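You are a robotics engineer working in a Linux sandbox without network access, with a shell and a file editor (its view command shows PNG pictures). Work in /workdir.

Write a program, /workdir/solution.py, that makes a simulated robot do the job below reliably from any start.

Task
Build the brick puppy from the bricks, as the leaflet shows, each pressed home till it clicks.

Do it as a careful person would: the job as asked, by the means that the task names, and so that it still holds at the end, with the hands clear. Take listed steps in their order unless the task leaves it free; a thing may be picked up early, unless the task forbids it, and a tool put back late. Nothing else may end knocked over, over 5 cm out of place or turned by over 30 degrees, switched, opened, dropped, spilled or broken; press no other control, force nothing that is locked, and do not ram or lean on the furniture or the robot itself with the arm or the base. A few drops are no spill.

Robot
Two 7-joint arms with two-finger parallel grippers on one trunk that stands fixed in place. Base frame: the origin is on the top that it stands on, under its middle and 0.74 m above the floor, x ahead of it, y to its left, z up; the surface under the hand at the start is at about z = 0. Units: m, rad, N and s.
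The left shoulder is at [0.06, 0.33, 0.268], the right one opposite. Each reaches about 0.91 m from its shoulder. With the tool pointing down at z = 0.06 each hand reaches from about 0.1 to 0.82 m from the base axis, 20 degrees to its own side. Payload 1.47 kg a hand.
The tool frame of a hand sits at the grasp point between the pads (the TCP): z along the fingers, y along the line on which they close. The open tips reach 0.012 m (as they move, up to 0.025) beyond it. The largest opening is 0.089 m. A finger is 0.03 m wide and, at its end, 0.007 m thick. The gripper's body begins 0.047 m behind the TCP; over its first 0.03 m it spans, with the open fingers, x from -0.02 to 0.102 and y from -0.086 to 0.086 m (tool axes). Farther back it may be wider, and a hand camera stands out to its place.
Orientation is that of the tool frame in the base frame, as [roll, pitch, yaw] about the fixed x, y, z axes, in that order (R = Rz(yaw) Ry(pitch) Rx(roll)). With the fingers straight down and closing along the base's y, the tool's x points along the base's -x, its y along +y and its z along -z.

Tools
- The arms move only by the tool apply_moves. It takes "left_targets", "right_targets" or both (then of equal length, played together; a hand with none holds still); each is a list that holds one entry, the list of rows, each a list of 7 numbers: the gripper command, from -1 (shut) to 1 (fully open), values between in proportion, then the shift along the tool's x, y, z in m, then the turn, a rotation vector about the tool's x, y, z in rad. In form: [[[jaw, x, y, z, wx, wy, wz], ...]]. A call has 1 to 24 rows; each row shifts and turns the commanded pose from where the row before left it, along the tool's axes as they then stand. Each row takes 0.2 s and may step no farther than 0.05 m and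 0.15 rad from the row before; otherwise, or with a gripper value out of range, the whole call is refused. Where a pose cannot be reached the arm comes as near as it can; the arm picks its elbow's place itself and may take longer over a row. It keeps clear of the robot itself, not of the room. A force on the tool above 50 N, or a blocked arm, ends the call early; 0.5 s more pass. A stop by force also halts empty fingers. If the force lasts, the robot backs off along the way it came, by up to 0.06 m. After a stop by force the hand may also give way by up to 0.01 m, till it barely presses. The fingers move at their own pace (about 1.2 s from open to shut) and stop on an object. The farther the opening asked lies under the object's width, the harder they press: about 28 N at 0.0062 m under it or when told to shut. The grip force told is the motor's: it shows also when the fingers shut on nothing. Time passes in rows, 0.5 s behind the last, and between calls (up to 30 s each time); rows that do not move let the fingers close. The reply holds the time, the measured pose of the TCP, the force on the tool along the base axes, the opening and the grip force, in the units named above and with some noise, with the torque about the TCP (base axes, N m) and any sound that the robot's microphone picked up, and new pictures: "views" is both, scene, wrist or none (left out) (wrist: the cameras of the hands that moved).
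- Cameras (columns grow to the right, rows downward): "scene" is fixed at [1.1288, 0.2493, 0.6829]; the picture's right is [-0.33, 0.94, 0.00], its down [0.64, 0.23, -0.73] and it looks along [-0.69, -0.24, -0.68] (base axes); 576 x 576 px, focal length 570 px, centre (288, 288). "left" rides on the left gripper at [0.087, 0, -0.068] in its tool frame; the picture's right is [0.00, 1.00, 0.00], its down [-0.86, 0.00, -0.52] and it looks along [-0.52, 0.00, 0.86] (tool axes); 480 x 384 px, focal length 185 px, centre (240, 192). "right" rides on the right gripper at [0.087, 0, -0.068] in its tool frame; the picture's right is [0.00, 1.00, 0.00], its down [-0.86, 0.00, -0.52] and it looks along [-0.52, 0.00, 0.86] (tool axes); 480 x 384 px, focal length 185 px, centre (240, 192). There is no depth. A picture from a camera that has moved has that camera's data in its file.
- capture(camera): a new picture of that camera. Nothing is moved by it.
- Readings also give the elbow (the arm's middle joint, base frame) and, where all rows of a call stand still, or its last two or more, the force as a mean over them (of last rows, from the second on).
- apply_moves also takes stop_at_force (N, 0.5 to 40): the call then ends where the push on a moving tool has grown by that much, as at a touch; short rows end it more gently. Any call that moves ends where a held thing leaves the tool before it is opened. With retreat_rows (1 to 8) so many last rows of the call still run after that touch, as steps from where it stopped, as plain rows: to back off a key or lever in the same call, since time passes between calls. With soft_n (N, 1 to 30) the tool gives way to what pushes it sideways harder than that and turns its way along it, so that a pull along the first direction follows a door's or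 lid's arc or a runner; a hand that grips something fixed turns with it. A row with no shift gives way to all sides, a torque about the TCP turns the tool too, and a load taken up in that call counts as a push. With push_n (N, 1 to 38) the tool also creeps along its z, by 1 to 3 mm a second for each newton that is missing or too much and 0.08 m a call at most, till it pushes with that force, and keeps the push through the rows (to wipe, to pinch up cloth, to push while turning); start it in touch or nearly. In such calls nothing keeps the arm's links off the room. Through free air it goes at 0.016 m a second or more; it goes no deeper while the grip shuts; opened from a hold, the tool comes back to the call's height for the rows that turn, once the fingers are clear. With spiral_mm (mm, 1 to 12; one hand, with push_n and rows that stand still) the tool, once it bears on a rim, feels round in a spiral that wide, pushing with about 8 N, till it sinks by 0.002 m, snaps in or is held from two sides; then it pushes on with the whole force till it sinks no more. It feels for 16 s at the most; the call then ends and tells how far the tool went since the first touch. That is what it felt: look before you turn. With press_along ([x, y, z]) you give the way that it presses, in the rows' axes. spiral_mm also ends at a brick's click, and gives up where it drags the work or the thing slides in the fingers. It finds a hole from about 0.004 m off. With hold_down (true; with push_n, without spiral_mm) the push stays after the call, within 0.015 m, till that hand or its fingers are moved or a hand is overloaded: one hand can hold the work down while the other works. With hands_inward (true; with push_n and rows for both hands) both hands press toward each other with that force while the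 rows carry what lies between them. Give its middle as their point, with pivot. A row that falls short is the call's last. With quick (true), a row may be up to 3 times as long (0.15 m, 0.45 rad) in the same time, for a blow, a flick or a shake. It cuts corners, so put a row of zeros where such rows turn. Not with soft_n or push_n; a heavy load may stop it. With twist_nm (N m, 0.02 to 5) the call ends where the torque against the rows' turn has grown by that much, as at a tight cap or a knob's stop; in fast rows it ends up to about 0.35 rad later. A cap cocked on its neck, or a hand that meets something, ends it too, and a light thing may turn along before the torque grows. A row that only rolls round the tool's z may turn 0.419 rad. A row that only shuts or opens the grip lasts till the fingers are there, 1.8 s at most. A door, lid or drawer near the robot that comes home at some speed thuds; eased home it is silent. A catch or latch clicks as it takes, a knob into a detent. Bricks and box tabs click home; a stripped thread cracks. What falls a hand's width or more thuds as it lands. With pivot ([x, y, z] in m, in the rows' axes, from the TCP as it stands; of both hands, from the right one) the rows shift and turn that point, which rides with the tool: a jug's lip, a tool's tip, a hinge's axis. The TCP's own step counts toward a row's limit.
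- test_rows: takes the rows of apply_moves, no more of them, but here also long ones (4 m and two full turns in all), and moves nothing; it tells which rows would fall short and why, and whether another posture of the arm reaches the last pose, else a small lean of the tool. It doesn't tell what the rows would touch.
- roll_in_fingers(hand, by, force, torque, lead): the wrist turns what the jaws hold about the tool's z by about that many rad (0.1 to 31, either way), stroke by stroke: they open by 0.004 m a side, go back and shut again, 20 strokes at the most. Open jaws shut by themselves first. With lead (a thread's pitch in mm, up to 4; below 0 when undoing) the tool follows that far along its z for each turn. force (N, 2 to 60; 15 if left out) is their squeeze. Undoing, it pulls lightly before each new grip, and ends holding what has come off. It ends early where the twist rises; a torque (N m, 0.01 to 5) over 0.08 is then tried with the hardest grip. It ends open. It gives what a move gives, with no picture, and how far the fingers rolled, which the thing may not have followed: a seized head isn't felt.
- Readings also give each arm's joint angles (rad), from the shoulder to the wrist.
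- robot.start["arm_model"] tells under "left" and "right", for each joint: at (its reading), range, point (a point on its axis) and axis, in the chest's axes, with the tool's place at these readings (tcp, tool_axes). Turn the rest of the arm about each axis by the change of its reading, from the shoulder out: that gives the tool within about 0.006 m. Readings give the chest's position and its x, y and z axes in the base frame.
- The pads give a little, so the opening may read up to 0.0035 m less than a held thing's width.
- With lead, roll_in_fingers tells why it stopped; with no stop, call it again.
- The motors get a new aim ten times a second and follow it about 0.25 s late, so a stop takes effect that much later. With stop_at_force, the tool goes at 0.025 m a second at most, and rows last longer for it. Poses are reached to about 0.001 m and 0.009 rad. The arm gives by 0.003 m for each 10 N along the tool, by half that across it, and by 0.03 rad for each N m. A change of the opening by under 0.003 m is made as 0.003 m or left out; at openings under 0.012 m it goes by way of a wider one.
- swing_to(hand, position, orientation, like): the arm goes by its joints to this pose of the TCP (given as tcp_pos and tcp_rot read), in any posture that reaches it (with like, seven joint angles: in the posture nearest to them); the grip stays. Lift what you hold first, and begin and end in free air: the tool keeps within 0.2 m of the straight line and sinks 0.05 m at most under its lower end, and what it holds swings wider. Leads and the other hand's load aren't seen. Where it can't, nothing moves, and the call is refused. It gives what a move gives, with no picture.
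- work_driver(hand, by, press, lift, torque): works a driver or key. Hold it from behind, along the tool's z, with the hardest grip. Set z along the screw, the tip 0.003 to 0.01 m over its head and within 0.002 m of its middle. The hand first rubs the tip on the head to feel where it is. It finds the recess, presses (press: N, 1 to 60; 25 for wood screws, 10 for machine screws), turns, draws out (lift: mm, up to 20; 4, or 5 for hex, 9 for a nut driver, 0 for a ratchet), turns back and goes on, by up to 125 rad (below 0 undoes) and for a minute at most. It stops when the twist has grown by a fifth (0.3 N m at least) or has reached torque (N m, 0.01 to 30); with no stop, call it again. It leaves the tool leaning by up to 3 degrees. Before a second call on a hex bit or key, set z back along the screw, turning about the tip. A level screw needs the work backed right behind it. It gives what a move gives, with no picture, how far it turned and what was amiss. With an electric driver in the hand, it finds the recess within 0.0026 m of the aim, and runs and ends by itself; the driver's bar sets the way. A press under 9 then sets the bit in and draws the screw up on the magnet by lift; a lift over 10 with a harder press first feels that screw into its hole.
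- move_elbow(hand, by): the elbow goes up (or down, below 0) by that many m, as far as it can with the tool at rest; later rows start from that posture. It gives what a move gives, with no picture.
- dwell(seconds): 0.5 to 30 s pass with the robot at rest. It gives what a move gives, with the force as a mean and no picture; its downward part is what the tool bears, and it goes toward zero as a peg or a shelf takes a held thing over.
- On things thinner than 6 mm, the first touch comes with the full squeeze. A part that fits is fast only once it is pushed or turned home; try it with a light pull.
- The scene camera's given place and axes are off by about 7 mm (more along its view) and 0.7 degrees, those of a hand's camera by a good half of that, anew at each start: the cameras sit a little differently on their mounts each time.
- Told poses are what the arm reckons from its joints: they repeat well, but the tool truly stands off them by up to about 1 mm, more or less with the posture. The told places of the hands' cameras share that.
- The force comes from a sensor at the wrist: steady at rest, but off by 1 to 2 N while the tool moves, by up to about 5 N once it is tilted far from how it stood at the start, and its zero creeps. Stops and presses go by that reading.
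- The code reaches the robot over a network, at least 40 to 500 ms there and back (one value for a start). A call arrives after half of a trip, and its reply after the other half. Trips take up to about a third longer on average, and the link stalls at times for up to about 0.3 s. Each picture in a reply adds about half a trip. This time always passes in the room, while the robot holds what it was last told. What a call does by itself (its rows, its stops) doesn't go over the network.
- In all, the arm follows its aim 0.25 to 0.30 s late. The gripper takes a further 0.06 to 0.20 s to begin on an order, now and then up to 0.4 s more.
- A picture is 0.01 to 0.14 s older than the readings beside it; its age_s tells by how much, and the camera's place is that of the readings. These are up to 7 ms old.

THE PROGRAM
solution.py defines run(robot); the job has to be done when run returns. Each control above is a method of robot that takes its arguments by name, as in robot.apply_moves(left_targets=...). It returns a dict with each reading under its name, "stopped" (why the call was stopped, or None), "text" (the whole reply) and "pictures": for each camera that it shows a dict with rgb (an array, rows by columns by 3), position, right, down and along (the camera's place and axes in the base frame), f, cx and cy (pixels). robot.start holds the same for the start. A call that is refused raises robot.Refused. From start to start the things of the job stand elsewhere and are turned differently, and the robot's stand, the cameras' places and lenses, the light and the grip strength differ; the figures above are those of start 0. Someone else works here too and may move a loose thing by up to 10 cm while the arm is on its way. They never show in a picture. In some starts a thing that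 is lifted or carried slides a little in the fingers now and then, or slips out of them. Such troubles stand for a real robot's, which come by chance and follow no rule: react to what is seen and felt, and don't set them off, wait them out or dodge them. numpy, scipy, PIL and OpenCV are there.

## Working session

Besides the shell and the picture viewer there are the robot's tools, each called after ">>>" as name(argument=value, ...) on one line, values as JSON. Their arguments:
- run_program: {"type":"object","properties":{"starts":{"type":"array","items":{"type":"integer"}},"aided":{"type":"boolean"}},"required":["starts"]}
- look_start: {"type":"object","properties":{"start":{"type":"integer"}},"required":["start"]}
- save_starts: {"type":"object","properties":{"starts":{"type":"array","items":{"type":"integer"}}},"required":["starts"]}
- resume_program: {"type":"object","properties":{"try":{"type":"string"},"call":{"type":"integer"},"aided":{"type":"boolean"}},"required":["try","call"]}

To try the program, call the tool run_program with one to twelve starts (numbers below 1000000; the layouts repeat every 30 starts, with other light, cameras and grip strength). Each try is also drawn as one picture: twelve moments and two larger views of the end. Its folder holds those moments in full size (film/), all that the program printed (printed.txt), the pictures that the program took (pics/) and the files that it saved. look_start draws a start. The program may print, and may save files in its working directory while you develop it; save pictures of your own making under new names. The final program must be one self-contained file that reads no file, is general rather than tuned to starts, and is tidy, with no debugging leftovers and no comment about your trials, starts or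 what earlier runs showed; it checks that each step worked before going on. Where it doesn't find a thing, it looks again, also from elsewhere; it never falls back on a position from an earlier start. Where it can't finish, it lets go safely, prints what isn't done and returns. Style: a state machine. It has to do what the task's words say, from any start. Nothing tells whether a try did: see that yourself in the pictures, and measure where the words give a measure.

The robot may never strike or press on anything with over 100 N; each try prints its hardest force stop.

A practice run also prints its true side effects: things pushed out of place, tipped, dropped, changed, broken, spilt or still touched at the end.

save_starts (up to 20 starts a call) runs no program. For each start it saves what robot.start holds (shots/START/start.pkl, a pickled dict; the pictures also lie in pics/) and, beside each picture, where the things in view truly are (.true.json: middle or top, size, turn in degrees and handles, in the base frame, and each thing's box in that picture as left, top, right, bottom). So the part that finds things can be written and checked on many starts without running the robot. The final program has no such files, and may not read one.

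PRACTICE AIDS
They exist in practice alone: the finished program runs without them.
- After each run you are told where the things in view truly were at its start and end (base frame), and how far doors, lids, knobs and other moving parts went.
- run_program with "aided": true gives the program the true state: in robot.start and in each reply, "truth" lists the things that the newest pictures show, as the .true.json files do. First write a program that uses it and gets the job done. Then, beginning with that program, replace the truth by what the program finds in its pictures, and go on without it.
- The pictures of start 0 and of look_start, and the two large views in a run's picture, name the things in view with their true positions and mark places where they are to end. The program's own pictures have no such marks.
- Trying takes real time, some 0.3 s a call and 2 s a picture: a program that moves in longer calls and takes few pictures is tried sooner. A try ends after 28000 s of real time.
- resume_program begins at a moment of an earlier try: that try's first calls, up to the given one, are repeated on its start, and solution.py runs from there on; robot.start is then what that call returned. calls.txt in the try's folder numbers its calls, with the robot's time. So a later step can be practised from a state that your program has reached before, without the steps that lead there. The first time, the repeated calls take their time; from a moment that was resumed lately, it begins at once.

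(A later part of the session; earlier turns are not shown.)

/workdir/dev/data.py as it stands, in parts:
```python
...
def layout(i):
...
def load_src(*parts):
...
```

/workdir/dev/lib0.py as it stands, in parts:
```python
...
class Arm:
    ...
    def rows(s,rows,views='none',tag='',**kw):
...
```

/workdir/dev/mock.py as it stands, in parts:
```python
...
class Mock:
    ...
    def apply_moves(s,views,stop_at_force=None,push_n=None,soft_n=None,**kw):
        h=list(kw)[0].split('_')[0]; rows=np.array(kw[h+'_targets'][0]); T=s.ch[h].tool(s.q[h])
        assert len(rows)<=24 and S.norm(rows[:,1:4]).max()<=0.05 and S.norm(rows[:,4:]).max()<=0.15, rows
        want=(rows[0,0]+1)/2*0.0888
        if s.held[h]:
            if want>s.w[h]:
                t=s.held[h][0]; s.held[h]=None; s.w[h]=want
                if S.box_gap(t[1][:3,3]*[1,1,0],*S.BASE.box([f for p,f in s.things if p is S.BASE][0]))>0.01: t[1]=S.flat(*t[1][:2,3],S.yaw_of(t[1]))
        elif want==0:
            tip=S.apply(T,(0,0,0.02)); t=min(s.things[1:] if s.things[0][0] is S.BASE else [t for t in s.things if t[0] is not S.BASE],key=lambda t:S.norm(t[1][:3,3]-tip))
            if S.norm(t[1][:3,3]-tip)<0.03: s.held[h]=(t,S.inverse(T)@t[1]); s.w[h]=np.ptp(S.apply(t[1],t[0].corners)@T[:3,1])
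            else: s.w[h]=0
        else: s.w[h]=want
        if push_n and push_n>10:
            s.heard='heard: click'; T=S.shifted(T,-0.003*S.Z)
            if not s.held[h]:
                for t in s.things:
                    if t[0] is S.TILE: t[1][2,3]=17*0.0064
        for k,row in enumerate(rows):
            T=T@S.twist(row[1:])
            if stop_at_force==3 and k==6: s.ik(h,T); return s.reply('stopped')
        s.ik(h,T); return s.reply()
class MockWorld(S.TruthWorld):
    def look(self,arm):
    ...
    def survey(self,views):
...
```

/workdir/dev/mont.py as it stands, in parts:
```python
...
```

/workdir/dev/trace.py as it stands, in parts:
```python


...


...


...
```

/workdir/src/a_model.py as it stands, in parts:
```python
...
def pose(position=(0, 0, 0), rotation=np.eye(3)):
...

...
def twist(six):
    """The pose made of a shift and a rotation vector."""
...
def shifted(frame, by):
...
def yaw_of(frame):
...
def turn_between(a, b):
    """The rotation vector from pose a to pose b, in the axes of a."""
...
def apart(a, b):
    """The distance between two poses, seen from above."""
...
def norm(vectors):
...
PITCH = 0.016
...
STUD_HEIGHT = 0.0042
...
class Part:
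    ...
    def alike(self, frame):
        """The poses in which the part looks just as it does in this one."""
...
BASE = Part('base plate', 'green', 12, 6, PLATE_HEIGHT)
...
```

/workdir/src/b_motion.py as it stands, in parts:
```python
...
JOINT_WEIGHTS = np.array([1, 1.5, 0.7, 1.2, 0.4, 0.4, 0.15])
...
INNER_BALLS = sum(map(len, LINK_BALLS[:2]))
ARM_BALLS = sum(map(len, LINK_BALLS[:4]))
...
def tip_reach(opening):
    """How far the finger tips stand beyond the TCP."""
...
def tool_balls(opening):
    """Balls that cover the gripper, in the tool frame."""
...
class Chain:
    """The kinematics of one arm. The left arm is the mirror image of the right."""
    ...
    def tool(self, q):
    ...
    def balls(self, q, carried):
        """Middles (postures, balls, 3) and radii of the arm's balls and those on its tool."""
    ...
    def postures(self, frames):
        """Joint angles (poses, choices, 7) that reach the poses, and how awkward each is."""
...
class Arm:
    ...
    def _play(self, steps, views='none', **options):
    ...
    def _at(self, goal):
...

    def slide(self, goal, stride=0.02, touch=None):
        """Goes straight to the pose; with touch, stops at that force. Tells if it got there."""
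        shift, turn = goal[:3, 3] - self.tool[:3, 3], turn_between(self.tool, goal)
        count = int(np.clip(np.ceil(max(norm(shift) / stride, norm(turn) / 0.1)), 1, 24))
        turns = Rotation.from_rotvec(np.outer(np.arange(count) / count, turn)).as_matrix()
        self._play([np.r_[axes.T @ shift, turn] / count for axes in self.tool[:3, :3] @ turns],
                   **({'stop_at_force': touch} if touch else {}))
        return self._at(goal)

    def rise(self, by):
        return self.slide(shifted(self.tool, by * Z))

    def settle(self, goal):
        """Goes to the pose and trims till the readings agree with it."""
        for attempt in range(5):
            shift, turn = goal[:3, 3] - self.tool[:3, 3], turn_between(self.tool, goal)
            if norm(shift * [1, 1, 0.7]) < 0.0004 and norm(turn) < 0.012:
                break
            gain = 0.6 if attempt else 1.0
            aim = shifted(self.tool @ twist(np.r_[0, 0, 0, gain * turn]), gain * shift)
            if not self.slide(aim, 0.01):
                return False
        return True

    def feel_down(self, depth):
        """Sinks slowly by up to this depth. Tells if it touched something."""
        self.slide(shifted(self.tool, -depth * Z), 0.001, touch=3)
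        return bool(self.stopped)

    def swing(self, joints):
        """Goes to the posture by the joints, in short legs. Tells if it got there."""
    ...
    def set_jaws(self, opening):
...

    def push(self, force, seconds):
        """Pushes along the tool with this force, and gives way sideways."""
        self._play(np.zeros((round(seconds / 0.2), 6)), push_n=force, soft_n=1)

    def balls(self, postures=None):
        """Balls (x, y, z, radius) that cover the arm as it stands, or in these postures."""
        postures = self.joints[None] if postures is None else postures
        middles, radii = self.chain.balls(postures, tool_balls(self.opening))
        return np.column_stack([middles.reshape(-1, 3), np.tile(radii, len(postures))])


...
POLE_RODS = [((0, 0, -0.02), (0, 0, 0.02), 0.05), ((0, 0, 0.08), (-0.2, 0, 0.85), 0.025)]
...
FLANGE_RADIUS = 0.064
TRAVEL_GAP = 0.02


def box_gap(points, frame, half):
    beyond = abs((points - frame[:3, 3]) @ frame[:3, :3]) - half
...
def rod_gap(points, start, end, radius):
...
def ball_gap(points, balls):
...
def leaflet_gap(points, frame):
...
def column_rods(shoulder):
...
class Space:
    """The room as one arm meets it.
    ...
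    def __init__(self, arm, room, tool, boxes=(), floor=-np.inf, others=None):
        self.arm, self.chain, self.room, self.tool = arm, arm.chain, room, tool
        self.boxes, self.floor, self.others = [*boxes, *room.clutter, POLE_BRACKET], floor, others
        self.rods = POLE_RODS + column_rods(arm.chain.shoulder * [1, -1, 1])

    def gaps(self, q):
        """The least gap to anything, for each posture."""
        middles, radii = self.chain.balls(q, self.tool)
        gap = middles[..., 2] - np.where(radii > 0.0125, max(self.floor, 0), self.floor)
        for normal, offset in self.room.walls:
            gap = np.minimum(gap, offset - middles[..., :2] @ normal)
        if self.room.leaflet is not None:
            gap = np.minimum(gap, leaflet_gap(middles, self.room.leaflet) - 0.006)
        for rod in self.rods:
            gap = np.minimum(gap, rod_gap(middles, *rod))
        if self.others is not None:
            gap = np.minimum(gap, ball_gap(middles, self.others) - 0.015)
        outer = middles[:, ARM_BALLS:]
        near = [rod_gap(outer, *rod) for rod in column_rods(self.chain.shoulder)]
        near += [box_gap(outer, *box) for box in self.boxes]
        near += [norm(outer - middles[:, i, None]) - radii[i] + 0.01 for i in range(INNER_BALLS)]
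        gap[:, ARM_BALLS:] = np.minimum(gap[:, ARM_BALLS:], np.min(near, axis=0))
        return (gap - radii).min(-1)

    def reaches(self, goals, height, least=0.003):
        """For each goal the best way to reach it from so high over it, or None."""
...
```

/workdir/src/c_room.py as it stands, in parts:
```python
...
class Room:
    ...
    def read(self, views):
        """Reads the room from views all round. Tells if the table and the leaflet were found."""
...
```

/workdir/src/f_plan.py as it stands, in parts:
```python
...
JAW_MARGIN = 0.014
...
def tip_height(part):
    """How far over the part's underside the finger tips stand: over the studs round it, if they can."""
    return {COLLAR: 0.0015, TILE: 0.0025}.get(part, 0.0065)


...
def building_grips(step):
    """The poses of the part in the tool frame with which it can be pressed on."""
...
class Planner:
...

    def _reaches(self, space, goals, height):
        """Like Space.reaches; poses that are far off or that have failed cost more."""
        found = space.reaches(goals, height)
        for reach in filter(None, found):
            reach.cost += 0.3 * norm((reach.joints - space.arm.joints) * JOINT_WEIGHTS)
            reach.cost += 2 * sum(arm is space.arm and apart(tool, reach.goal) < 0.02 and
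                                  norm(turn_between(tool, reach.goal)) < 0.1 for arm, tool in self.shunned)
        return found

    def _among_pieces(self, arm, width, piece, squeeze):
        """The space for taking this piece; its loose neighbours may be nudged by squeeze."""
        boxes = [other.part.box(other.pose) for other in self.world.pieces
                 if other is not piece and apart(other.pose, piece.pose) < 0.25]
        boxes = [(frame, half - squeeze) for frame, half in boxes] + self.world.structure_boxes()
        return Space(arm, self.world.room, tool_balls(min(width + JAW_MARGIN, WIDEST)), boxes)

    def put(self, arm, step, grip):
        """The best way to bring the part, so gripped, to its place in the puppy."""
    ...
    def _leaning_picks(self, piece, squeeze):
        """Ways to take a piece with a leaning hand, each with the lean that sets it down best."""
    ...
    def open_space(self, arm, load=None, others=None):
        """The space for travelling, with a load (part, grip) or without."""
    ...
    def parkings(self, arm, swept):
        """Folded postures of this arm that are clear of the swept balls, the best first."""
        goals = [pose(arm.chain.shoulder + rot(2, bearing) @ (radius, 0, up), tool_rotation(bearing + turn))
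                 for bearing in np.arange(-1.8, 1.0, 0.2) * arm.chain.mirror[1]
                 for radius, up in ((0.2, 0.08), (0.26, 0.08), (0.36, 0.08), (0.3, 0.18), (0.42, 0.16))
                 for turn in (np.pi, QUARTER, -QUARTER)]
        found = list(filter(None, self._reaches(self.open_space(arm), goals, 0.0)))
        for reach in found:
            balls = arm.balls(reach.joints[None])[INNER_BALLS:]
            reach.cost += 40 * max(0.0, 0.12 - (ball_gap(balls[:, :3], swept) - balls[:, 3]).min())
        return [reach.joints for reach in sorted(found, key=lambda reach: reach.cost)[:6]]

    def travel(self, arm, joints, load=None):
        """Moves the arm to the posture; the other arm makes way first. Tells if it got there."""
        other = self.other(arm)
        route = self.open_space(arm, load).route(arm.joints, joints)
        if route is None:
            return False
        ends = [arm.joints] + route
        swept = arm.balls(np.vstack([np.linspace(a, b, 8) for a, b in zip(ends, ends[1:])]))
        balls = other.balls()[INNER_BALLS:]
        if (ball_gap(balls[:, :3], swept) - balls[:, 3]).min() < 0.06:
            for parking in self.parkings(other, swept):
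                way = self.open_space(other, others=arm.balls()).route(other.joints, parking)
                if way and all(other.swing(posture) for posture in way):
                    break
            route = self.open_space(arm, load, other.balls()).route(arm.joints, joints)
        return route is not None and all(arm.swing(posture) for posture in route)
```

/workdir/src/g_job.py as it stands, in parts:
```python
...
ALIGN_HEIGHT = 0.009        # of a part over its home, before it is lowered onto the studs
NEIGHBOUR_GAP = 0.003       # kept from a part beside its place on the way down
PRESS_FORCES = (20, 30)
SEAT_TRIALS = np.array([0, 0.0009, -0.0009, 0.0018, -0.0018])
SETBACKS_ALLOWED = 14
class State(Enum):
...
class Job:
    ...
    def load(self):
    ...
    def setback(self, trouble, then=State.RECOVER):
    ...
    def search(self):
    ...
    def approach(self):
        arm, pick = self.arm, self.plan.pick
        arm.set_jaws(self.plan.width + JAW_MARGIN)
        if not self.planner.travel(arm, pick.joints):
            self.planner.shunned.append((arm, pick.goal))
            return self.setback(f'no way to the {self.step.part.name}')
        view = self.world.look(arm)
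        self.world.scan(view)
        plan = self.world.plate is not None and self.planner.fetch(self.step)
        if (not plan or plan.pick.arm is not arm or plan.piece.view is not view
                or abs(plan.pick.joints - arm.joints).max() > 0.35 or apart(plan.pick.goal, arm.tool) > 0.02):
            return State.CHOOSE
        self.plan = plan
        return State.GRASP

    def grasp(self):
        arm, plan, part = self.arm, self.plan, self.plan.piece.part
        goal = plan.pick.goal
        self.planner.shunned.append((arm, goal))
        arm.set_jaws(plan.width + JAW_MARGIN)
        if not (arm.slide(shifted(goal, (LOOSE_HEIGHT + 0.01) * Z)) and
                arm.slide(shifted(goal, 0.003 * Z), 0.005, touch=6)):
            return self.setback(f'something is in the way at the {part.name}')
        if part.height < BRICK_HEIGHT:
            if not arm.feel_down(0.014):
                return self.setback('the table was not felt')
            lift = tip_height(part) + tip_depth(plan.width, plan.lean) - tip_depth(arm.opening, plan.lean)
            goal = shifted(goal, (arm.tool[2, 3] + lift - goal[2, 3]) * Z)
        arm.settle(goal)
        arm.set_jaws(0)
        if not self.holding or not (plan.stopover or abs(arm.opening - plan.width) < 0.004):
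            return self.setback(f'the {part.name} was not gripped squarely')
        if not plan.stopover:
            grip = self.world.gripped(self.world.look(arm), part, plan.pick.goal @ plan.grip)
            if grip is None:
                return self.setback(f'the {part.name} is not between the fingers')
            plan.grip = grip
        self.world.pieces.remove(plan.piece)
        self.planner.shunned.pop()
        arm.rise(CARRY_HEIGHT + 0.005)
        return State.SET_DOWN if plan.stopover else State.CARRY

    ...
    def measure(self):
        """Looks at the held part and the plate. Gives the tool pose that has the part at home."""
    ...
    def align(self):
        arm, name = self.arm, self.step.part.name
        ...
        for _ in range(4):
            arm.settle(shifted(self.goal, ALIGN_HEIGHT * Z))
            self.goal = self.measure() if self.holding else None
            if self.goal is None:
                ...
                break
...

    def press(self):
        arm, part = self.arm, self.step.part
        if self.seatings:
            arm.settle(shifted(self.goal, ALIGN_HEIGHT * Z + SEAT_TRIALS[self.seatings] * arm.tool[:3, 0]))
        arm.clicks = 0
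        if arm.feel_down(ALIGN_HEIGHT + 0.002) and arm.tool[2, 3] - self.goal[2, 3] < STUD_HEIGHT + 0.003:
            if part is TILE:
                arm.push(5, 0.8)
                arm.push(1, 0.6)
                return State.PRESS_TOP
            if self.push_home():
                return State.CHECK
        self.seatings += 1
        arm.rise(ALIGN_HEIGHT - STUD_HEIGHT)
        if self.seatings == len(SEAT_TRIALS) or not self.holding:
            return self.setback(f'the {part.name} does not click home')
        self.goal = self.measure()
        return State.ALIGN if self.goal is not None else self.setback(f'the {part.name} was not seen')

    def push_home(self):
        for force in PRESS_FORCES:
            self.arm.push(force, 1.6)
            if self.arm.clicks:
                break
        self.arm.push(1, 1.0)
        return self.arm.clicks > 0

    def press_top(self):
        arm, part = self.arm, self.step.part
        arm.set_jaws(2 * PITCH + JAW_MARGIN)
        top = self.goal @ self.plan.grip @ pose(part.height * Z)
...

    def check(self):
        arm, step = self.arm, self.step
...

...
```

```bash
cd /workdir; cat > /tmp/p4.py <<'E'
import sys; sys.path.insert(0,'/workdir/dev')
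from data import *
S=load_src()
log=[l for l in pickle.load(open(glob.glob('/workdir/runs/'+sys.argv[1]+'*')[0]+'/log.pkl','rb')) if l[0]!='note']
h=sys.argv[2]; cmd=None; ch=S.Chain(h,log[0][2]['arm_model'][h]['range'])
P=lambda r:S.pose(r[h+'_tcp_pos'],S.Rotation.from_euler('xyz',r[h+'_tcp_rot']).as_matrix())
for i,(n,kw,r) in enumerate(log[:int(sys.argv[4])]):
    if not isinstance(r,dict): continue
    old=cmd
    if n=='swing_to' and kw['hand']==h: cmd=S.pose(kw['position'],S.Rotation.from_euler('xyz',kw['orientation']).as_matrix())
    elif h+'_targets' in kw and cmd is not None:
        if r['stopped'] or 'push_n' in kw: cmd=None; continue
        for row in kw[h+'_targets'][0]: cmd=cmd@S.twist(np.array(row[1:]))
    else: continue
    u=(cmd[:3,3]-ch.shoulder)*[1,1,0]; u/=S.norm(u); B=np.array([u,np.cross(S.Z,u),S.Z]); T=P(r)
    if i>=int(sys.argv[3]): print(i,n[:5],'step',(B@(cmd-old)[:3,3]*1000).round(1) if old is not None else '','res',(B@(T-cmd)[:3,3]*1000).round(1),(B@cmd[:3,:3]@S.turn_between(cmd,T)*1000).round(0),(np.array(r[h+'_joint angles'])*1000).astype(int))
E
python /tmp/p4.py 011_start32 right 28 131 | cut -c1-150
```

```text
28 swing step [ -28.2 -110.2    0.6] res [-0.2  0.2 -0. ] [ 3. -5.  4.] [  759   510    16  1726    -7   901 -2037]
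29 apply step [0. 0. 0.] res [ 0.1 -0.2 -0. ] [-0. -4.  5.] [  759   511    14  1723    -9   904 -2037]
30 apply step [ -0.2   0.2 -34. ] res [0.6 0.4 0.2] [-4.  0.  1.] [  759   571    17  1733   -17   841 -2021]
31 apply step [ -0.3  -0.5 -33.2] res [-0.1 -0.   0.1] [-4. -1. -2.] [  749   623    24  1756   -19   761 -2021]
32 apply step [ 0.7  0.3 -2.9] res [ 0.3 -0.2  0.3] [ 3.  0. -2.] [  744   634    30  1747   -17   761 -2032]
33 apply step [-0.3  0.1 -0.1] res [ 0.5 -0.5  0.3] [ 6.  0. -2.] [  745   634    28  1749   -17   761 -2029]
34 apply step [-0.2  0.2 -0.1] res [ 0.8 -0.5  0.3] [-0. -4. -2.] [  752   632    24  1754   -24   754 -2021]
35 apply step [-0.3  0.1  0. ] res [ 0.9 -0.6  0.3] [-1. -5. -2.] [  750   632    24  1754   -24   754 -2021]
36 apply step [-0.2  0.1 -0.1] res [ 0.4 -0.5  0.2] [ 6. -2. -4.] [  745   632    30  1751   -17   759 -2028]
37 apply step [0. 0. 0.] res [ 0.2 -0.4 -0.1] [ 5. -2. -2.] [  745   634    30  1751   -17   759 -2028]
38 apply step [0. 0. 0.] res [ 0.2 -0.4 -0.1] [ 5. -2. -2.] [  745   634    30  1751   -17   759 -2028]
39 apply step [ 0.1  0.2 50. ] res [-0.5  0.   0. ] [-1.  2. -2.] [  740   545    38  1733   -26   869 -2019]
40 swing step [ -4.3 147.6   1.5] res [ 0.3 -0.2 -0.1] [1. 3. 1.] [1035  471   -5 1848    0  822  243]
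41 apply step [0. 0. 0.] res [ 0.3 -0.3 -0.3] [1. 3. 3.] [1035  471   -5 1848    0  822  241]
42 apply step [ -0.5   0.8 -12.9] res [ 0.1  0.3 -0.5] [ 2. -1. -2.] [1035  487   -3 1869    3  777  250]
43 apply step [  0.2  -0.6 -22.8] res [-0.3  0.4 -0.4] [ 3. -3.  2.] [1031  531    0 1874    0  731  243]
44 apply step [0. 0. 0.] res [-0.2  0.4 -0.1] [ 3. -3.  2.] [1031  529    0 1874    0  731  243]
51 swing step  res [-0.4  0.2  0. ] [-1. -1.  2.] [ 983   33    3 2342   -3  764  269]
52 swing step [-135.   -18.9  -18.6] res [-0.5 -0.2 -0.1] [-3.  1.  1.] [ 939 -379    2 2819   -3  702  297]
53 apply step [0. 0. 0.] res [ 0.1  0.1 -0.2] [-3.  1.  1.] [ 941 -375    2 2817   -3  702  297]
54 apply step [ -0.    0.1 -33.8] res [-0.2  0.4 -0.2] [-2. -1.  2.] [ 937 -264    5 2852    3  552  291]
55 apply step [  0.2  -0.4 -33. ] res [-0.5 -0.1 -0.1] [-2. -5.  4.] [ 932 -131    7 2868    3  400  288]
56 apply step [ 0.4  0.4 -3.1] res [ 0.1 -0.5 -0.1] [ 4.  3. -3.] [ 934 -110    5 2855   16  403  284]
57 apply step [-0.4  0.2  0. ] res [-0.3 -0.8  0.1] [-0.  5.  2.] [ 930 -113   10 2862   -3  398  297]
58 apply step [ 0.1  0.3 -0.1] res [-1.1 -0.1  0.1] [ 1. -2.  3.] [ 934 -119    9 2869    3  386  291]
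59 apply step [ 0.5 -0.3 -0.1] res [-0.4 -0.3  0.1] [ 1. -4.  5.] [ 932 -115    9 2866    3  386  290]
60 apply step [0. 0. 0.] res [-0.3 -0.4  0.1] [ 1. -4.  5.] [ 932 -113    9 2866    3  386  290]
61 apply step [0. 0. 0.] res [-0.3 -0.4  0.1] [ 1. -4.  5.] [ 932 -115    9 2866    3  386  290]
62 apply step [ 0.2  0.  50. ] res [-0.8 -0.5  0.1] [ 1. -4.  5.] [ 927 -314   16 2841    9  611  286]
63 swing step [175.7   9.7  30.1] res [0.1 0.3 0.3] [ 1. -2. -0.] [ 923  169   51 2197   -5  770  258]
64 swing step [145.7  13.5 -29. ] res [ 0.2  0.  -0.3] [ 4. -2.  1.] [ 983  654   24 1552  -14  932  222]
65 apply step [0. 0. 0.] res [ 0.   0.1 -0.3] [ 4. -0. -1.] [ 983  654   24 1552  -14  932  222]
66 apply step [  0.8   1.3 -11.9] res [0.5 0.  0.8] [-0. -1. -0.] [ 990  675   23 1550  -21  913  230]
67 apply step [ -0.5   0.1 -24.1] res [ 0.3  0.4 -0.1] [3. 2. 0.] [ 983  716   26 1557  -17  869  227]
68 apply step [ 0.2 -0.4  0.9] res [ 0.2 -0.5 -0.3] [-3.  4.  1.] [ 988  714   23 1559  -24  866  232]
69 apply step [0.1 0.6 0.1] res [-0.4  0.2 -0.5] [ 5. -1.  1.] [ 981  709   28 1571  -16  855  225]
70 apply step [ 0.4 -0.2  0.2] res [-0.1 -0.  -0.6] [-4.  1.  1.] [ 990  714   23 1557  -24  867  234]
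71 apply step [0. 0. 0.] res [-0.   0.1 -0.2] [-4.  1.  1.] [ 988  714   23 1557  -24  867  234]
72 apply step [-1.   0.1 -0.9] res [0.  0.2 0.5] [0. 4. 1.] [ 983  712   28 1560  -17  869  227]
73 apply step [-0.  -0.  -0.4] res [-0.3  0.3 -0.3] [1. 7. 1.] [ 983  714   28 1560  -17  867  229]
74 apply step [ 0.2 -0.1  0.3] res [-0.2 -0.   0.6] [-2. -3.  1.] [ 986  703   24 1576  -23  850  232]
75 apply step [ 0.   0.2 -0.4] res [-0.4  0.4  0. ] [4. 5. 0.] [ 983  714   28 1560  -17  869  229]
76 apply step [ 0.1 -0.2  0.2] res [-0.3  0.2  0.1] [-3.  4.  0.] [ 988  712   23 1562  -24  864  234]
77 apply step [0. 0. 0.] res [-0.2  0.4  0.2] [-3.  4.  0.] [ 988  712   23 1562  -24  864  234]
84 swing step  res [-0.2 -0.1  0.3] [1. 1. 2.] [1077  140   61 2180  -19  819  543]
85 swing step [-166.2   61.1  -26.7] res [-0.5  0.2  0.1] [2. 1. 2.] [1229 -354   40 2800   23  698  827]
86 apply step [0. 0. 0.] res [-0.1 -0.   0.2] [2. 1. 2.] [1229 -353   40 2798   24  698  826]
87 apply step [  0.1  -0.  -34.2] res [-0.3  0.1 -0.3] [3. 4. 4.] [1220 -237   49 2827   24  553  826]
88 apply step [  0.4  -0.1 -32.5] res [-0.4 -0.1 -0. ] [1. 2. 2.] [1210 -112   61 2845   12  407  841]
89 apply step [-0.1  0.3 -3.3] res [-0.8 -0.1  0.1] [-1.  2.  0.] [1208  -98   61 2847   10  393  843]
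90 apply step [ 0.2  0.  -0.1] res [-0.9 -0.1  0.4] [-2. -1. -1.] [1208  -99   61 2847   10  393  843]
91 apply step [0. 0. 0.] res [-0.8 -0.2  0.4] [-2. -1. -1.] [1208  -99   61 2847   10  393  843]
92 apply step [0. 0. 0.] res [-0.8 -0.2  0.4] [-2. -1. -1.] [1208  -99   61 2847   10  393  843]
93 apply step [ 0.  -0.1 50. ] res [-1.  -0.1  0.4] [-2. -1. -1.] [1206 -293   66 2820   30  611  829]
94 swing step [140.6 -18.9  30.8] res [ 0.1 -0.1  0.1] [-1. -2. -4.] [1033   93  188 2293  -86  771 -368]
95 swing step [127.1 -36.   -1.6] res [ 0.5  0.1 -0.4] [ 2. -1. -2.] [  874   485   300  1761  -213   939 -1566]
96 swing step [100.2 -75.3 -27.5] res [ 0.2 -0.3  0.1] [ 1.  1. -4.] [  747   871   380  1229  -321  1107 -2773]
97 apply step [0. 0. 0.] res [ 0.3 -0.3 -0.4] [-0.  2.  3.] [  747   871   382  1229  -323  1105 -2779]
98 apply step [ -1.1   0.2 -11.9] res [ 0.4 -0.1  0.5] [-1.  2. -2.] [  747   880   377  1246  -328  1077 -2766]
99 apply step [ -0.2  -0.2 -23.9] res [ 0.4 -0.1  0.3] [-1.  2.  1.] [  745   915   374  1260  -342  1031 -2766]
100 apply step [0. 0. 0.] res [ 0.1 -0.1  0.3] [-1.  2.  1.] [  745   915   374  1260  -342  1033 -2766]
107 swing step  res [ 0.3 -0.4  0.2] [-2. -3.  2.] [ 1216   532    47  1689   -33   916 -1045]
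108 apply step [0. 0. 0.] res [ 0.3 -0.4  0.2] [-2. -3.  4.] [ 1215   532    47  1689   -33   916 -1047]
109 apply step [ -0.4   0.5 -34.2] res [-0.2 -0.5 -0. ] [-4.  0. -4.] [ 1243   588    16  1705   -14   852 -1049]
110 apply step [  0.5   0.1 -32.8] res [-0.6 -0.7 -0.3] [1. 5. 0.] [ 1230   649    28  1710   -14   785 -1063]
111 apply step [ 0.4  0.1 -2.7] res [-0.1 -0.2 -0. ] [-1. -0.  4.] [ 1237   651    23  1719   -23   768 -1052]
112 apply step [-0.3 -0.3 -0.2] res [0.2 0.3 0.4] [-3. -3.  6.] [ 1237   649    23  1719   -23   768 -1052]
113 apply step [-0.3 -0.4 -0.4] res [ 0.5 -0.5 -0.5] [-5.  2. -1.] [ 1237   656    21  1710   -21   778 -1047]
114 apply step [-0.3  0.3  0.4] res [ 0.2 -0.7  0.3] [-6.  4. -4.] [ 1237   653    21  1714   -21   780 -1047]
115 apply step [ 0.   0.3 -0.3] res [-0.  -0.3  0.7] [ 3. -1.  2.] [ 1229   648    30  1724   -16   764 -1061]
116 apply step [0. 0. 0.] res [-0.  -0.4  0.5] [ 3. -1.  2.] [ 1229   648    30  1724   -16   764 -1061]
117 apply step [0. 0. 0.] res [-0.  -0.4  0.5] [ 3. -1.  2.] [ 1229   648    30  1724   -16   764 -1061]
118 apply step [ 0.1  0.2 50. ] res [-0.1 -0.8  0.5] [ 2. -2. -0.] [ 1218   560    40  1707   -19   869 -1059]
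119 swing step [ -13.7 -133.8   20.5] res [ 0.2 -0.5  0.3] [ 2. -1.  2.] [1037  438   -9 1840    2  855  236]
120 apply step [0. 0. 0.] res [ 0.5 -0.1  0.3] [ 2. -1.  3.] [1037  438   -9 1838    2  855  234]
121 apply step [ -1.7   0.4 -12.7] res [-0.4 -0.2  0.3] [ 1. -4. -0.] [1038  452   -9 1859    2  820  244]
122 apply step [  0.8   0.1 -23. ] res [-0.4 -0.2 -0.4] [ 0. -6. -3.] [1035  494   -7 1868    0  770  244]
123 apply step [0.1 0.  0.7] res [-0.1 -0.2  0.2] [-3. -0.  3.] [1035  497   -5 1857   -3  785  239]
124 apply step [-0.2  0.  -0.4] res [-0.  -0.1  0.4] [-6.  3. -3.] [1037  497   -7 1857   -2  785  248]
125 apply step [-0.1 -0.  -0.3] res [-0.2 -0.2 -0.4] [ 3. -0. -4.] [1028  496   -2 1866    9  773  236]
126 apply step [0.  0.1 0.4] res [-0.1 -0.   0.5] [ 0. -3.  4.] [1033  492   -3 1868   -2  771  237]
127 apply step [-0.  -0.1 -0.4] res [0.  0.2 0.2] [-4.  3. -2.] [1037  499   -7 1857   -3  784  248]
128 apply step [0. 0. 0.] res [-0.   0.3  0.2] [-4.  3. -2.] [1037  499   -7 1857   -3  784  248]
129 apply step [-0.1 -0.8  0.3] res [ 0.2  0.1 -0.2] [-2.  2.  2.] [1031  494   -3 1868   -2  770  236]
130 apply step [0. 0. 0.] res [ 0.3  0.3 -0.2] [-2.  2.  4.] [1031  494   -3 1866   -2  770  236]
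```

```bash
cd /workdir; cat >> /tmp/p3.py <<'E'
D=[]
for name,b,z,lean,hd,a,e,t in out:
    m=re.search(r'row (\d)[:] ([^;]*); short by ([\d.]+) m and ([\d.]+)',t)
    if m and m[1]=='3' and 'other' in m[2] and name=='other':
        u=(a-e)[:3,3]; u/=np.linalg.norm(u); T=S.shifted(e,u*float(m[3]))
        q,c=ch['right'].postures([T])
        if np.isfinite(c.min()):
            q=q[0,c[0].argmin()]; M,R=ch['right'].balls(q[None],S.tool_balls(0.046)); M=M[0]
            D.append((S.norm(M-ch['left'].shoulder)-R).min())
print(np.sort(D).round(3))
E
python /tmp/p3.py | tail -4; grep -n "no clear posture\|it does with" /dev/null; python - <<'E'
import pickle,re,collections
out,_,_=pickle.load(open('/workdir/runs/014_start32/probe.pkl','rb'))
print(collections.Counter(re.sub(r'[-\d.]+','#',o[-1].split(' rad',1)[-1])[:120] for o in out))
E
```

```text
pole  -0.8 0.031 -0.45  -13 22 br |     -     |     -     |     -     |  15 11 o0 |  -9 44 br | -24 45 br | -13 17 br 
[0.068 0.078 0.08  0.085 0.096 0.098 0.098 0.1   0.102 0.102 0.102 0.107 0.109 0.11  0.11  0.11  0.11  0.111 0.112 0.112 0.113 0.114 0.115 0.116 0.116 0.116 0.117 0.118
 0.119 0.125 0.126 0.126 0.127 0.127 0.127 0.127 0.127 0.129 0.129 0.129 0.13  0.13  0.13  0.13  0.13  0.13  0.13  0.131 0.133 0.133 0.134 0.135 0.137 0.137 0.137 0.137
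 0.138 0.138 0.138 0.138 0.138 0.138 0.139 0.142 0.142 0.149]
Counter({'; no clear posture reaches the last pose from here)': 288})
```

```bash
cd /workdir; export OMP_NUM_THREADS=1; python - <<'E'
s=open('src/b_motion.py').read()
old=s[s.index('    def slide(self'):s.index('    def feel_down')]
new='''    def slide(self, goal, stride=0.02, touch=None):
        """Goes straight to the pose; with touch, stops at that force. Tells if it got there."""
        shift, turn = goal[:3, 3] - self.tool[:3, 3], turn_between(self.tool, goal)
        if norm(turn) < 0.009:
            turn = np.zeros(3)
        count = int(np.clip(np.ceil(max(norm(shift) / stride, norm(turn) / 0.1)), 1, 24))
        turns = Rotation.from_rotvec(np.outer(np.arange(count) / count, turn)).as_matrix()
        self._play([np.r_[axes.T @ shift, turn] / count for axes in self.tool[:3, :3] @ turns],
                   **({'stop_at_force': touch} if touch else {}))
        return self._at(goal)

    def shift(self, by, stride=0.02):
        return self.slide(shifted(self.tool, by), stride)

    def rise(self, by):
        return self.shift(by * Z)

    def settle(self, goal, within):
        """Goes to the pose and trims till the readings agree with it."""
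        for attempt in range(5):
            shift, turn = goal[:3, 3] - self.tool[:3, 3], turn_between(self.tool, goal)
            if np.all(abs(shift) < within) and norm(turn) < 0.014:
                break
            gain = 0.7 if attempt else 1.0
            self.slide(shifted(self.tool @ twist(np.r_[0, 0, 0, gain * turn]), gain * shift), 0.01)

'''
s=s.replace(old,new)
old=s[s.index('    def push(self'):s.index('    def balls(self, postures=None)')]
new='''    def press(self, force):
        """Presses down till a click or this force, and eases off. Gives how far the tool sank.

        The arm gives outward under a load, so the aim is drawn in, lest the plate be dragged.
        """
        start, rest, aim = self.tool[:3, 3], self.force, np.zeros(3)
        outward = (start - self.chain.shoulder) * [1, 1, 0]
        self.clicks = 0
        for _ in range(14):
            load = self.force - rest
            if self.clicks or load[2] > force:
                break
            down = np.clip(0.0005 * (force - load[2]), 0.001, 0.003)
            step = -down * (Z + 0.3 * outward / norm(outward)) + 0.0003 * load * [1, 1, 0]
            self.shift(step, 0.0012)
            aim += step
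        self.shift(self.tool[:3, 3] - start - aim, 0.002)
        return start[2] - self.tool[2, 3]

'''
s=s.replace(old,new)
s=s.replace('''TRAVEL_GAP = 0.02
''','''TRAVEL_GAP = 0.02
# The robot refuses to come nearer than this to its columns, its other arm and that arm's shoulder.
COLUMN_GAP, ARM_GAP, SHOULDER_GAP = 0.018, 0.09, 0.14
''')
s=s.replace('''        self.rods = POLE_RODS + column_rods(arm.chain.shoulder * [1, -1, 1])
''','''        self.far_shoulder = arm.chain.shoulder * [1, -1, 1]
''')
s=s.replace('''        for rod in self.rods:
            gap = np.minimum(gap, rod_gap(middles, *rod))
        if self.others is not None:
            gap = np.minimum(gap, ball_gap(middles, self.others) - 0.015)
        outer = middles[:, ARM_BALLS:]
        near = [rod_gap(outer, *rod) for rod in column_rods(self.chain.shoulder)]
''','''        for rod in POLE_RODS:
            gap = np.minimum(gap, rod_gap(middles, *rod))
        gap = np.minimum(gap, norm(middles - self.far_shoulder) - SHOULDER_GAP)
        if self.others is not None:
            gap = np.minimum(gap, ball_gap(middles, self.others) - ARM_GAP)
        outer = middles[:, ARM_BALLS:]
        near = [rod_gap(outer, *rod) - COLUMN_GAP
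                for rod in column_rods(self.chain.shoulder) + column_rods(self.far_shoulder)]
''')
open('src/b_motion.py','w').write(s)

s=open('src/f_plan.py').read()
s=s.replace(".get(part, 0.0065)",".get(part, 0.008)")
old=s[s.index('    def _reaches(self'):s.index('    def _among_pieces')]
new='''    def _reaches(self, space, goals, height):
        """Like Space.reaches; far postures cost more, and poses that have failed are passed over."""
        found = space.reaches(goals, height)
        for i, reach in enumerate(found):
            if reach:
                failures = sum(arm is space.arm and apart(tool, reach.goal) < 0.02 and
                               norm(turn_between(tool, reach.goal)) < 0.2 for arm, tool in self.shunned)
                reach.cost += 0.3 * norm((reach.joints - space.arm.joints) * JOINT_WEIGHTS) + 2 * failures
                found[i] = reach if failures < 2 else None
        return found

'''
s=s.replace(old,new)
s=s.replace("max(0.0, 0.12 - (ball_gap","max(0.0, 0.2 - (ball_gap")
old=s[s.index('    def travel(self'):]
new='''    def _make_way(self, arm, swept, gap):
        """Parks the arm if it is nearer than this to the swept balls."""
        balls = arm.balls()[INNER_BALLS:]
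        if (ball_gap(balls[:, :3], swept) - balls[:, 3]).min() < gap:
            for parking in self.parkings(arm, swept):
                way = self.open_space(arm, others=self.other(arm).balls()).route(arm.joints, parking)
                if way and all(arm.swing(posture) for posture in way):
                    break

    def travel(self, arm, joints, load=None):
        """Moves the arm to the posture; the other arm makes way first. Tells if it got there."""
        other = self.other(arm)
        for gap in (ARM_GAP + 0.04, 0.25):
            route = self.open_space(arm, load).route(arm.joints, joints)
            if route is None:
                return False
            ends = [arm.joints] + route
            self._make_way(other, arm.balls(np.vstack([np.linspace(a, b, 8) for a, b in zip(ends, route)])), gap)
            route = self.open_space(arm, load, other.balls()).route(arm.joints, joints)
            if route and all(arm.swing(posture) for posture in route):
                return True
            if arm.stopped:
                break
        return False
'''
s=s.replace(old,new)
open('src/f_plan.py','w').write(s)

s=open('src/g_job.py').read()
s=s.replace("PRESS_FORCES = (20, 30)\n","HELD_FORCE, TOP_FORCE = 18, 30\nFINE = np.array([0.0004, 0.0004, 0.0015])\n")
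s=s.replace("SEAT_TRIALS = np.array([0, 0.0009, -0.0009, 0.0018, -0.0018])","SEAT_TRIALS = 0.001 * np.array([(0, 0, 0), (0, 0, 0), (1, 0, 0), (-1, 0, 0), (0, 1, 0), (0, -1, 0), (2, 0, 0), (-2, 0, 0)])")
s=s.replace("            self.planner.shunned.append((arm, pick.goal))\n","            self.planner.shunned += [(arm, pick.goal)] * 2\n")
s=s.replace("        arm.settle(goal)\n","        arm.settle(goal, (0.0012, 0.0012, 0.0006))\n")
s=s.replace("            arm.settle(shifted(self.goal, ALIGN_HEIGHT * Z))\n","            arm.settle(shifted(self.goal, ALIGN_HEIGHT * Z), FINE)\n")
old=s[s.index('    def press(self)'):s.index('    def check(self)')]
new='''    def press(self):
        arm, part = self.arm, self.step.part
        arm.settle(shifted(self.goal, ALIGN_HEIGHT * Z + arm.tool[:3, :3] @ SEAT_TRIALS[self.seatings]), FINE)
        if arm.feel_down(ALIGN_HEIGHT + 0.002) and arm.tool[2, 3] - self.goal[2, 3] < STUD_HEIGHT + 0.003:
            sunk = arm.press(HELD_FORCE)
            if arm.clicks:
                return State.CHECK
            if sunk > 0.0012:
                return State.PRESS_TOP
        self.seatings += 1
        arm.rise(ALIGN_HEIGHT - STUD_HEIGHT)
        if self.seatings == len(SEAT_TRIALS) or not self.holding:
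            return self.setback(f'the {part.name} does not click home')
        self.goal = self.measure()
        return State.ALIGN if self.goal is not None else self.setback(f'the {part.name} was not seen')

    def press_top(self):
        arm, part = self.arm, self.step.part
        arm.set_jaws(2 * PITCH + JAW_MARGIN)
        top = self.goal @ self.plan.grip @ pose(part.full_height * Z)
        over = pose(top[:3, 3] + (tip_reach(0) + ALIGN_HEIGHT) * Z, self.goal[:3, :3])
        arm.slide(shifted(over, 0.004 * Z))
        arm.set_jaws(0.004)
        arm.settle(over, 0.0012)
        if arm.feel_down(ALIGN_HEIGHT + 0.002):
            arm.press(TOP_FORCE)
        arm.rise(0.01)
        return State.CHECK if arm.clicks else self.setback(f'the {part.name} does not click home')

'''
s=s.replace(old,new)
open('src/g_job.py','w').write(s)

s=open('dev/mock.py').read()
old=s[s.index("        if push_n and push_n>10:"):s.index("        for k,row in enumerate(rows):")]
new='''        if not stop_at_force and len(rows)==3 and 0.0029<rows[:,3].sum()<0.0031 and sys._getframe(4).f_code.co_name=='press':
            s.heard='heard: click'
'''
s=s.replace(old,new)
open('dev/mock.py','w').write(s)
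E
(timeout 560 python dev/mock.py $(seq 0 14) > /tmp/m1 2>&1 & timeout 560 python dev/mock.py $(seq 15 29) > /tmp/m2 2>&1; wait); cat /tmp/m1 /tmp/m2 | grep -v "puppy is built" | cut -c1-220
```

```text
0 built 14 calls 366 swings 86 pics 88 cal ['left', 'right'] approaches 15 ['11 black 2x4 brick-0.60'] 8 s
1 built 14 calls 378 swings 76 pics 92 cal ['left', 'right'] approaches 17 ['4 brown 2x3 brick 1.00', '5 white 2x2 brick 0.50', '11 black 2x4 brick 0.25'] 10 s
2 built 14 calls 347 swings 67 pics 88 cal ['right', 'left'] approaches 15 ['4 brown 2x3 brick-0.60'] 6 s
3 built 14 calls 394 swings 83 pics 94 cal ['left', 'right'] approaches 18 ['5 white 2x2 brick-0.25', '7 brown 2x2 brick-0.60', '10 brown 2x4 brick-0.45', '12 beige slope-0.25'] 14 s
4 built 14 calls 355 swings 77 pics 88 cal ['right', 'left'] approaches 15 ['5 white 2x2 brick-0.45'] 12 s
5 built 14 calls 387 swings 87 pics 92 cal ['left', 'right'] approaches 17 ['4 brown 2x3 brick-0.60', '5 white 2x2 brick-0.60', '11 black 2x4 brick-0.25'] 10 s
setback at call 260 : no way to the brown 2x4 brick
6 built 14 calls 355 swings 75 pics 89 cal ['left', 'right'] approaches 16 ['5 white 2x2 brick-0.45'] 12 s
7 built 14 calls 384 swings 80 pics 92 cal ['left', 'right'] approaches 17 ['4 brown 2x3 brick-0.60', '7 brown 2x2 brick 0.85', '11 black 2x4 brick 0.50'] 8 s
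8 built 14 calls 350 swings 72 pics 88 cal ['left', 'right'] approaches 15 ['5 white 2x2 brick-0.60'] 7 s
9 built 14 calls 343 swings 68 pics 84 cal ['right'] approaches 15 ['11 black 2x4 brick-0.25'] 8 s
10 built 14 calls 373 swings 82 pics 90 cal ['left', 'right'] approaches 16 ['5 white 2x2 brick-0.60', '10 brown 2x4 brick-0.45'] 13 s
11 built 14 calls 340 swings 65 pics 84 cal ['left'] approaches 15 ['11 black 2x4 brick 0.50'] 6 s
12 built 14 calls 395 swings 83 pics 94 cal ['left', 'right'] approaches 18 ['2 orange 2x2 brick-0.45', '11 black 2x4 brick-0.60', '12 beige slope-0.60', '13 brown tile-0.45'] 14 s
13 built 14 calls 409 swings 94 pics 94 cal ['right', 'left'] approaches 18 ['5 white 2x2 brick 0.85', '9 red 2x2 plate 0.25', '11 black 2x4 brick 0.50', '13 brown tile 0.70'] 11 s
14 built 14 calls 361 swings 71 pics 90 cal ['right', 'left'] approaches 16 ['5 white 2x2 brick-0.25', '9 red 2x2 plate-0.60'] 8 s
15 built 14 calls 411 swings 88 pics 96 cal ['right', 'left'] approaches 19 ['1 white 2x2 brick-0.25', '5 white 2x2 brick-0.45', '10 brown 2x4 brick 0.25', '12 beige slope-0.45', '13 brown tile-0.45'] 27 s
16 built 14 calls 385 swings 85 pics 92 cal ['right', 'left'] approaches 17 ['4 brown 2x3 brick-0.25', '5 white 2x2 brick-0.45', '7 brown 2x2 brick-0.45'] 10 s
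17 built 14 calls 364 swings 78 pics 86 cal ['right', 'left'] approaches 16 ['9 red 2x2 plate-0.60', '10 brown 2x4 brick 0.00'] 10 s
18 built 14 calls 341 swings 62 pics 88 cal ['right', 'left'] approaches 15 ['9 red 2x2 plate-0.45'] 5 s
19 built 14 calls 348 swings 70 pics 88 cal ['right', 'left'] approaches 15 ['4 brown 2x3 brick-0.60'] 5 s
20 built 14 calls 433 swings 98 pics 98 cal ['left', 'right'] approaches 20 ['0 white 2x2 brick-0.25', '1 white 2x2 brick-0.60', '5 white 2x2 brick-0.45', '7 brown 2x2 brick-0.45', '10 brown 2x4 brick 0.25', '13 brown ti
setback at call 139 : the orange 2x2 brick was not found in reach
Not done, as the orange 2x2 brick was not found in reach. Still to put on: orange 2x2 brick (step 2), brown 2x3 brick (step 3), brown 2x3 brick (step 3), white 2x2 brick (step 4), brown 2x2 brick (step 5), brown 2x2 bric
21 built 2 calls 140 swings 67 pics 43 cal ['right'] approaches 2 [] 376 s
22 built 14 calls 362 swings 84 pics 88 cal ['left', 'right'] approaches 15 ['11 black 2x4 brick-0.45'] 7 s
23 built 14 calls 362 swings 83 pics 88 cal ['left', 'right'] approaches 15 ['13 brown tile-0.25'] 6 s
24 built 14 calls 371 swings 82 pics 90 cal ['right', 'left'] approaches 16 ['4 brown 2x3 brick-0.25', '7 brown 2x2 brick-0.25'] 9 s
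25 built 14 calls 398 swings 84 pics 94 cal ['right', 'left'] approaches 18 ['2 orange 2x2 brick-0.45', '7 brown 2x2 brick-0.25', '9 red 2x2 plate-0.60', '11 black 2x4 brick-0.25'] 13 s
26 built 14 calls 398 swings 76 pics 92 cal ['left'] approaches 19 ['4 brown 2x3 brick-0.25', '8 white slope-0.60', '9 red 2x2 plate 0.25', '10 brown 2x4 brick 0.70', '11 black 2x4 brick 0.50'] 14 s
```

```bash
cd /workdir; export OMP_NUM_THREADS=1; cat > /tmp/dbg4.py <<'E'
import sys; sys.path.insert(0,'/workdir/dev')
from mock import *
m=Mock(21); m.layout=21
print([t['centre'] for t in layout(21) if 'orange' in t['name']],[f[:3,3] for p,f in m.things if p is S.ORANGE], [np.degrees(S.yaw_of(f)) for p,f in m.things if p is S.ORANGE])
job=S.Job(m); job.survey(); w=job.world; print(w.room.leaflet[:2,3],np.degrees(S.yaw_of(w.room.leaflet)),w.plate[:2,3],w.room.walls)
pc=[p for p in w.pieces if p.part is S.ORANGE][0]
print(sorted([(round(S.apart(p.pose,pc.pose),3),p.part.name) for p in w.pieces])[:3])
for sq in (0,0.006):
    t=time.time(); L=list(job.planner._leaning_picks(pc,sq)); print(len(L),time.time()-t,[(p.pick.arm.hand,p.lean,round(p.cost,1)) for p,e in L[:10]])
E
timeout 200 python /tmp/dbg4.py; python dev/mont.py shots/21/pics/000_scene.png
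```

```text
[] [array([0.5203, 0.7124, 0.    ])] [np.float64(-27.560159037676783)]
[0.5494 0.0298] -133.0 [0.284 0.283] [(array([ 0.7071, -0.7071]), np.float64(0.5818986796910596)), (array([-0.7071, -0.7071]), np.float64(0.37452271015079863)), (array([0.7071, 0.7071]), np.float64(1.2654772898492013))]
[(np.float64(0.0), 'orange 2x2 brick'), (np.float64(0.135), 'white 2x2 brick'), (np.float64(0.286), 'beige slope')]
225 0.5469424724578857 [('left', np.float64(0.0), np.float64(1.1)), ('left', np.float64(0.25), np.float64(1.7)), ('left', np.float64(-0.25), np.float64(1.8)), ('left', np.float64(0.5), np.float64(2.5)), ('left', np.float64(-0.45), np.float64(2.8)), ('left', np.float64(0.7), np.float64(3.2)), ('left', np.float64(0.85), np.float64(3.5)), ('left', np.float64(1.0), np.float64(3.7)), ('left', np.float64(1.12), np.float64(4.5)), ('left', np.float64(0.0), np.float64(2.1))]
225 0.5371537208557129 [('left', np.float64(0.0), np.float64(1.1)), ('left', np.float64(0.25), np.float64(1.7)), ('left', np.float64(-0.25), np.float64(1.8)), ('left', np.float64(0.5), np.float64(2.5)), ('left', np.float64(-0.45), np.float64(2.8)), ('left', np.float64(0.7), np.float64(3.2)), ('left', np.float64(0.85), np.float64(3.5)), ('left', np.float64(1.0), np.float64(3.7)), ('left', np.float64(1.12), np.float64(4.0)), ('left', np.float64(0.0), np.float64(2.1))]
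```

```bash
cd /workdir; export OMP_NUM_THREADS=1; cat > /tmp/dbg5.py <<'E'
import sys; sys.path.insert(0,'/workdir/dev')
from mock import *
for i in range(30):
    m=Mock(i); m.layout=i; job=S.Job(m); w=job.world; w.survey([w.look(job.arms[0])]); P=w.plate
    out=[]
    for f in S.BASE.alike(P):
        w.plate=f; s=''
        for st in S.LEAFLET_STEPS:
            ok=[any(job.planner.put(a,st,g) for g in S.building_grips(st)) for a in job.arms]
            s+='-LRB'[ok[0]+2*ok[1]]
        out.append(s)
    print(i,P[:2,3],'%4.0f'%np.degrees(S.yaw_of(P)),'col %.3f'%min(S.norm(P[:2,3]-(0.06,y)) for y in(.33,-.33)),'r %.3f'%S.norm(P[:2,3]),'leaf %.3f'%S.leaflet_gap(P[:3,3],w.room.leaflet),*out)
E
timeout 500 python /tmp/dbg5.py
```

```text
0 [ 0.547 -0.142]   12 col 0.522 r 0.565 leaf 0.109 BBBBBBBBBBBBBB BBBBBBBBBBBBBB
1 [0.427 0.008]   -7 col 0.488 r 0.427 leaf 0.231 BBBBBBBBBBBBBB BBBBBBBBBBBBBB
2 [0.382 0.183]   45 col 0.354 r 0.424 leaf 0.166 BBBBBBBBBBBBBB BBBBBBBBBBBBBB
3 [ 0.313 -0.034]   96 col 0.389 r 0.315 leaf 0.165 BBBBBBBBBBBBBB BBBBBBBBBBBBBB
4 [0.49  0.164]  113 col 0.461 r 0.517 leaf 0.347 BBBBBBBBBBBBBB BBBBBBBBBBBBBB
5 [0.291 0.042]   89 col 0.369 r 0.294 leaf 0.200 BBBBBBBBBBBBBB BBBBBBBBBBBBBB
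6 [ 0.312 -0.113]  135 col 0.333 r 0.332 leaf 0.217 BBBBBBBBBBBBBB BBBBBBBBBBBBBB
7 [0.425 0.028]    6 col 0.474 r 0.426 leaf 0.230 BBBBBBBBBBBBBB BBBBBBBBBBBBBB
8 [ 0.42  -0.023]   -9 col 0.473 r 0.421 leaf 0.123 BBBBBBBBBBBBBB BBBBBBBBBBBBBB
9 [ 0.562 -0.2  ]   51 col 0.519 r 0.597 leaf 0.116 RRRRRRRRRRRRRR RRRRRRRRRRRRRR
10 [ 0.294 -0.084]  138 col 0.340 r 0.306 leaf 0.217 BBBBBBBBBBBBBB BBBBBBBBBBBBBB
11 [ 0.22  -0.107] -175 col 0.274 r 0.245 leaf 0.122 BLLBLLBLLLLLLL LBBLLLLLLLLLLL
12 [ 0.328 -0.075]   93 col 0.370 r 0.336 leaf 0.171 BBBBBBBBBBBBBB BBBBBBBBBBBBBB
13 [ 0.544 -0.13 ] -131 col 0.524 r 0.559 leaf 0.110 BBBBBBBBBBBBBB BBBBBBBBBBBBBB
14 [ 0.375 -0.15 ]  138 col 0.363 r 0.404 leaf 0.133 BBBBBBBBBBBBBB BBBBBBBBBBBBBB
15 [ 0.38  -0.245]   91 col 0.331 r 0.452 leaf 0.120 BBBBBBBBBBBBBB BBBBBBBBBBBBBB
16 [ 0.337 -0.156]  107 col 0.327 r 0.371 leaf 0.155 BBBBBBBBBBBBBB BBBBBBBBBBBBBB
17 [ 0.315 -0.436] -171 col 0.276 r 0.538 leaf 0.325 RRRRRRRRRRRRRR RRRRRRRRRRRRRR
18 [0.301 0.077]   44 col 0.349 r 0.311 leaf 0.138 BBBBBBBBBBBBBB BBBBBBBBBBBBBB
19 [0.434 0.237]  146 col 0.385 r 0.494 leaf 0.214 BBBBBBBBBBBBBB BBBBBBBBBBBBBB
20 [ 0.349 -0.113]  176 col 0.361 r 0.367 leaf 0.162 BBBBBBBBBBBBBB BBBBBBBBBBBBBB
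21 [0.284 0.283]  138 col 0.229 r 0.401 leaf 0.327 BB-BBBBBBBBBLB -BB-BB-BLBBBBB
22 [ 0.348 -0.169]   86 col 0.330 r 0.387 leaf 0.148 BBBBBBBBBBBBBB BBBBBBBBBBBBBB
23 [ 0.378 -0.21 ]  151 col 0.340 r 0.432 leaf 0.230 BBBBBBBBBBBBBB BBBBBBBBBBBBBB
24 [0.291 0.107]   50 col 0.321 r 0.310 leaf 0.201 BBBBBBBBBBBBBB BBBBBBBBBBBBBB
25 [0.291 0.3  ]   90 col 0.233 r 0.418 leaf 0.172 BBLBBBBBBBBBBB LBBBBBLBLBBBBB
26 [ 0.449 -0.03 ]  102 col 0.491 r 0.450 leaf 0.195 LLLLLLLLLLLLLL LLLLLLLLLLLLBL
27 [0.258 0.25 ]  -47 col 0.214 r 0.359 leaf 0.352 -BB-BL-B-BBBBB BR-BBBBLBLLBLB
28 [ 0.375 -0.03 ] -180 col 0.435 r 0.376 leaf 0.190 BBBBBBBBBBBBBB BBBBBBBBBBBBBB
29 [0.36  0.256]   39 col 0.309 r 0.442 leaf 0.171 LLLLLLLLLLLLLL LLLLLLLLLLLLLL
```

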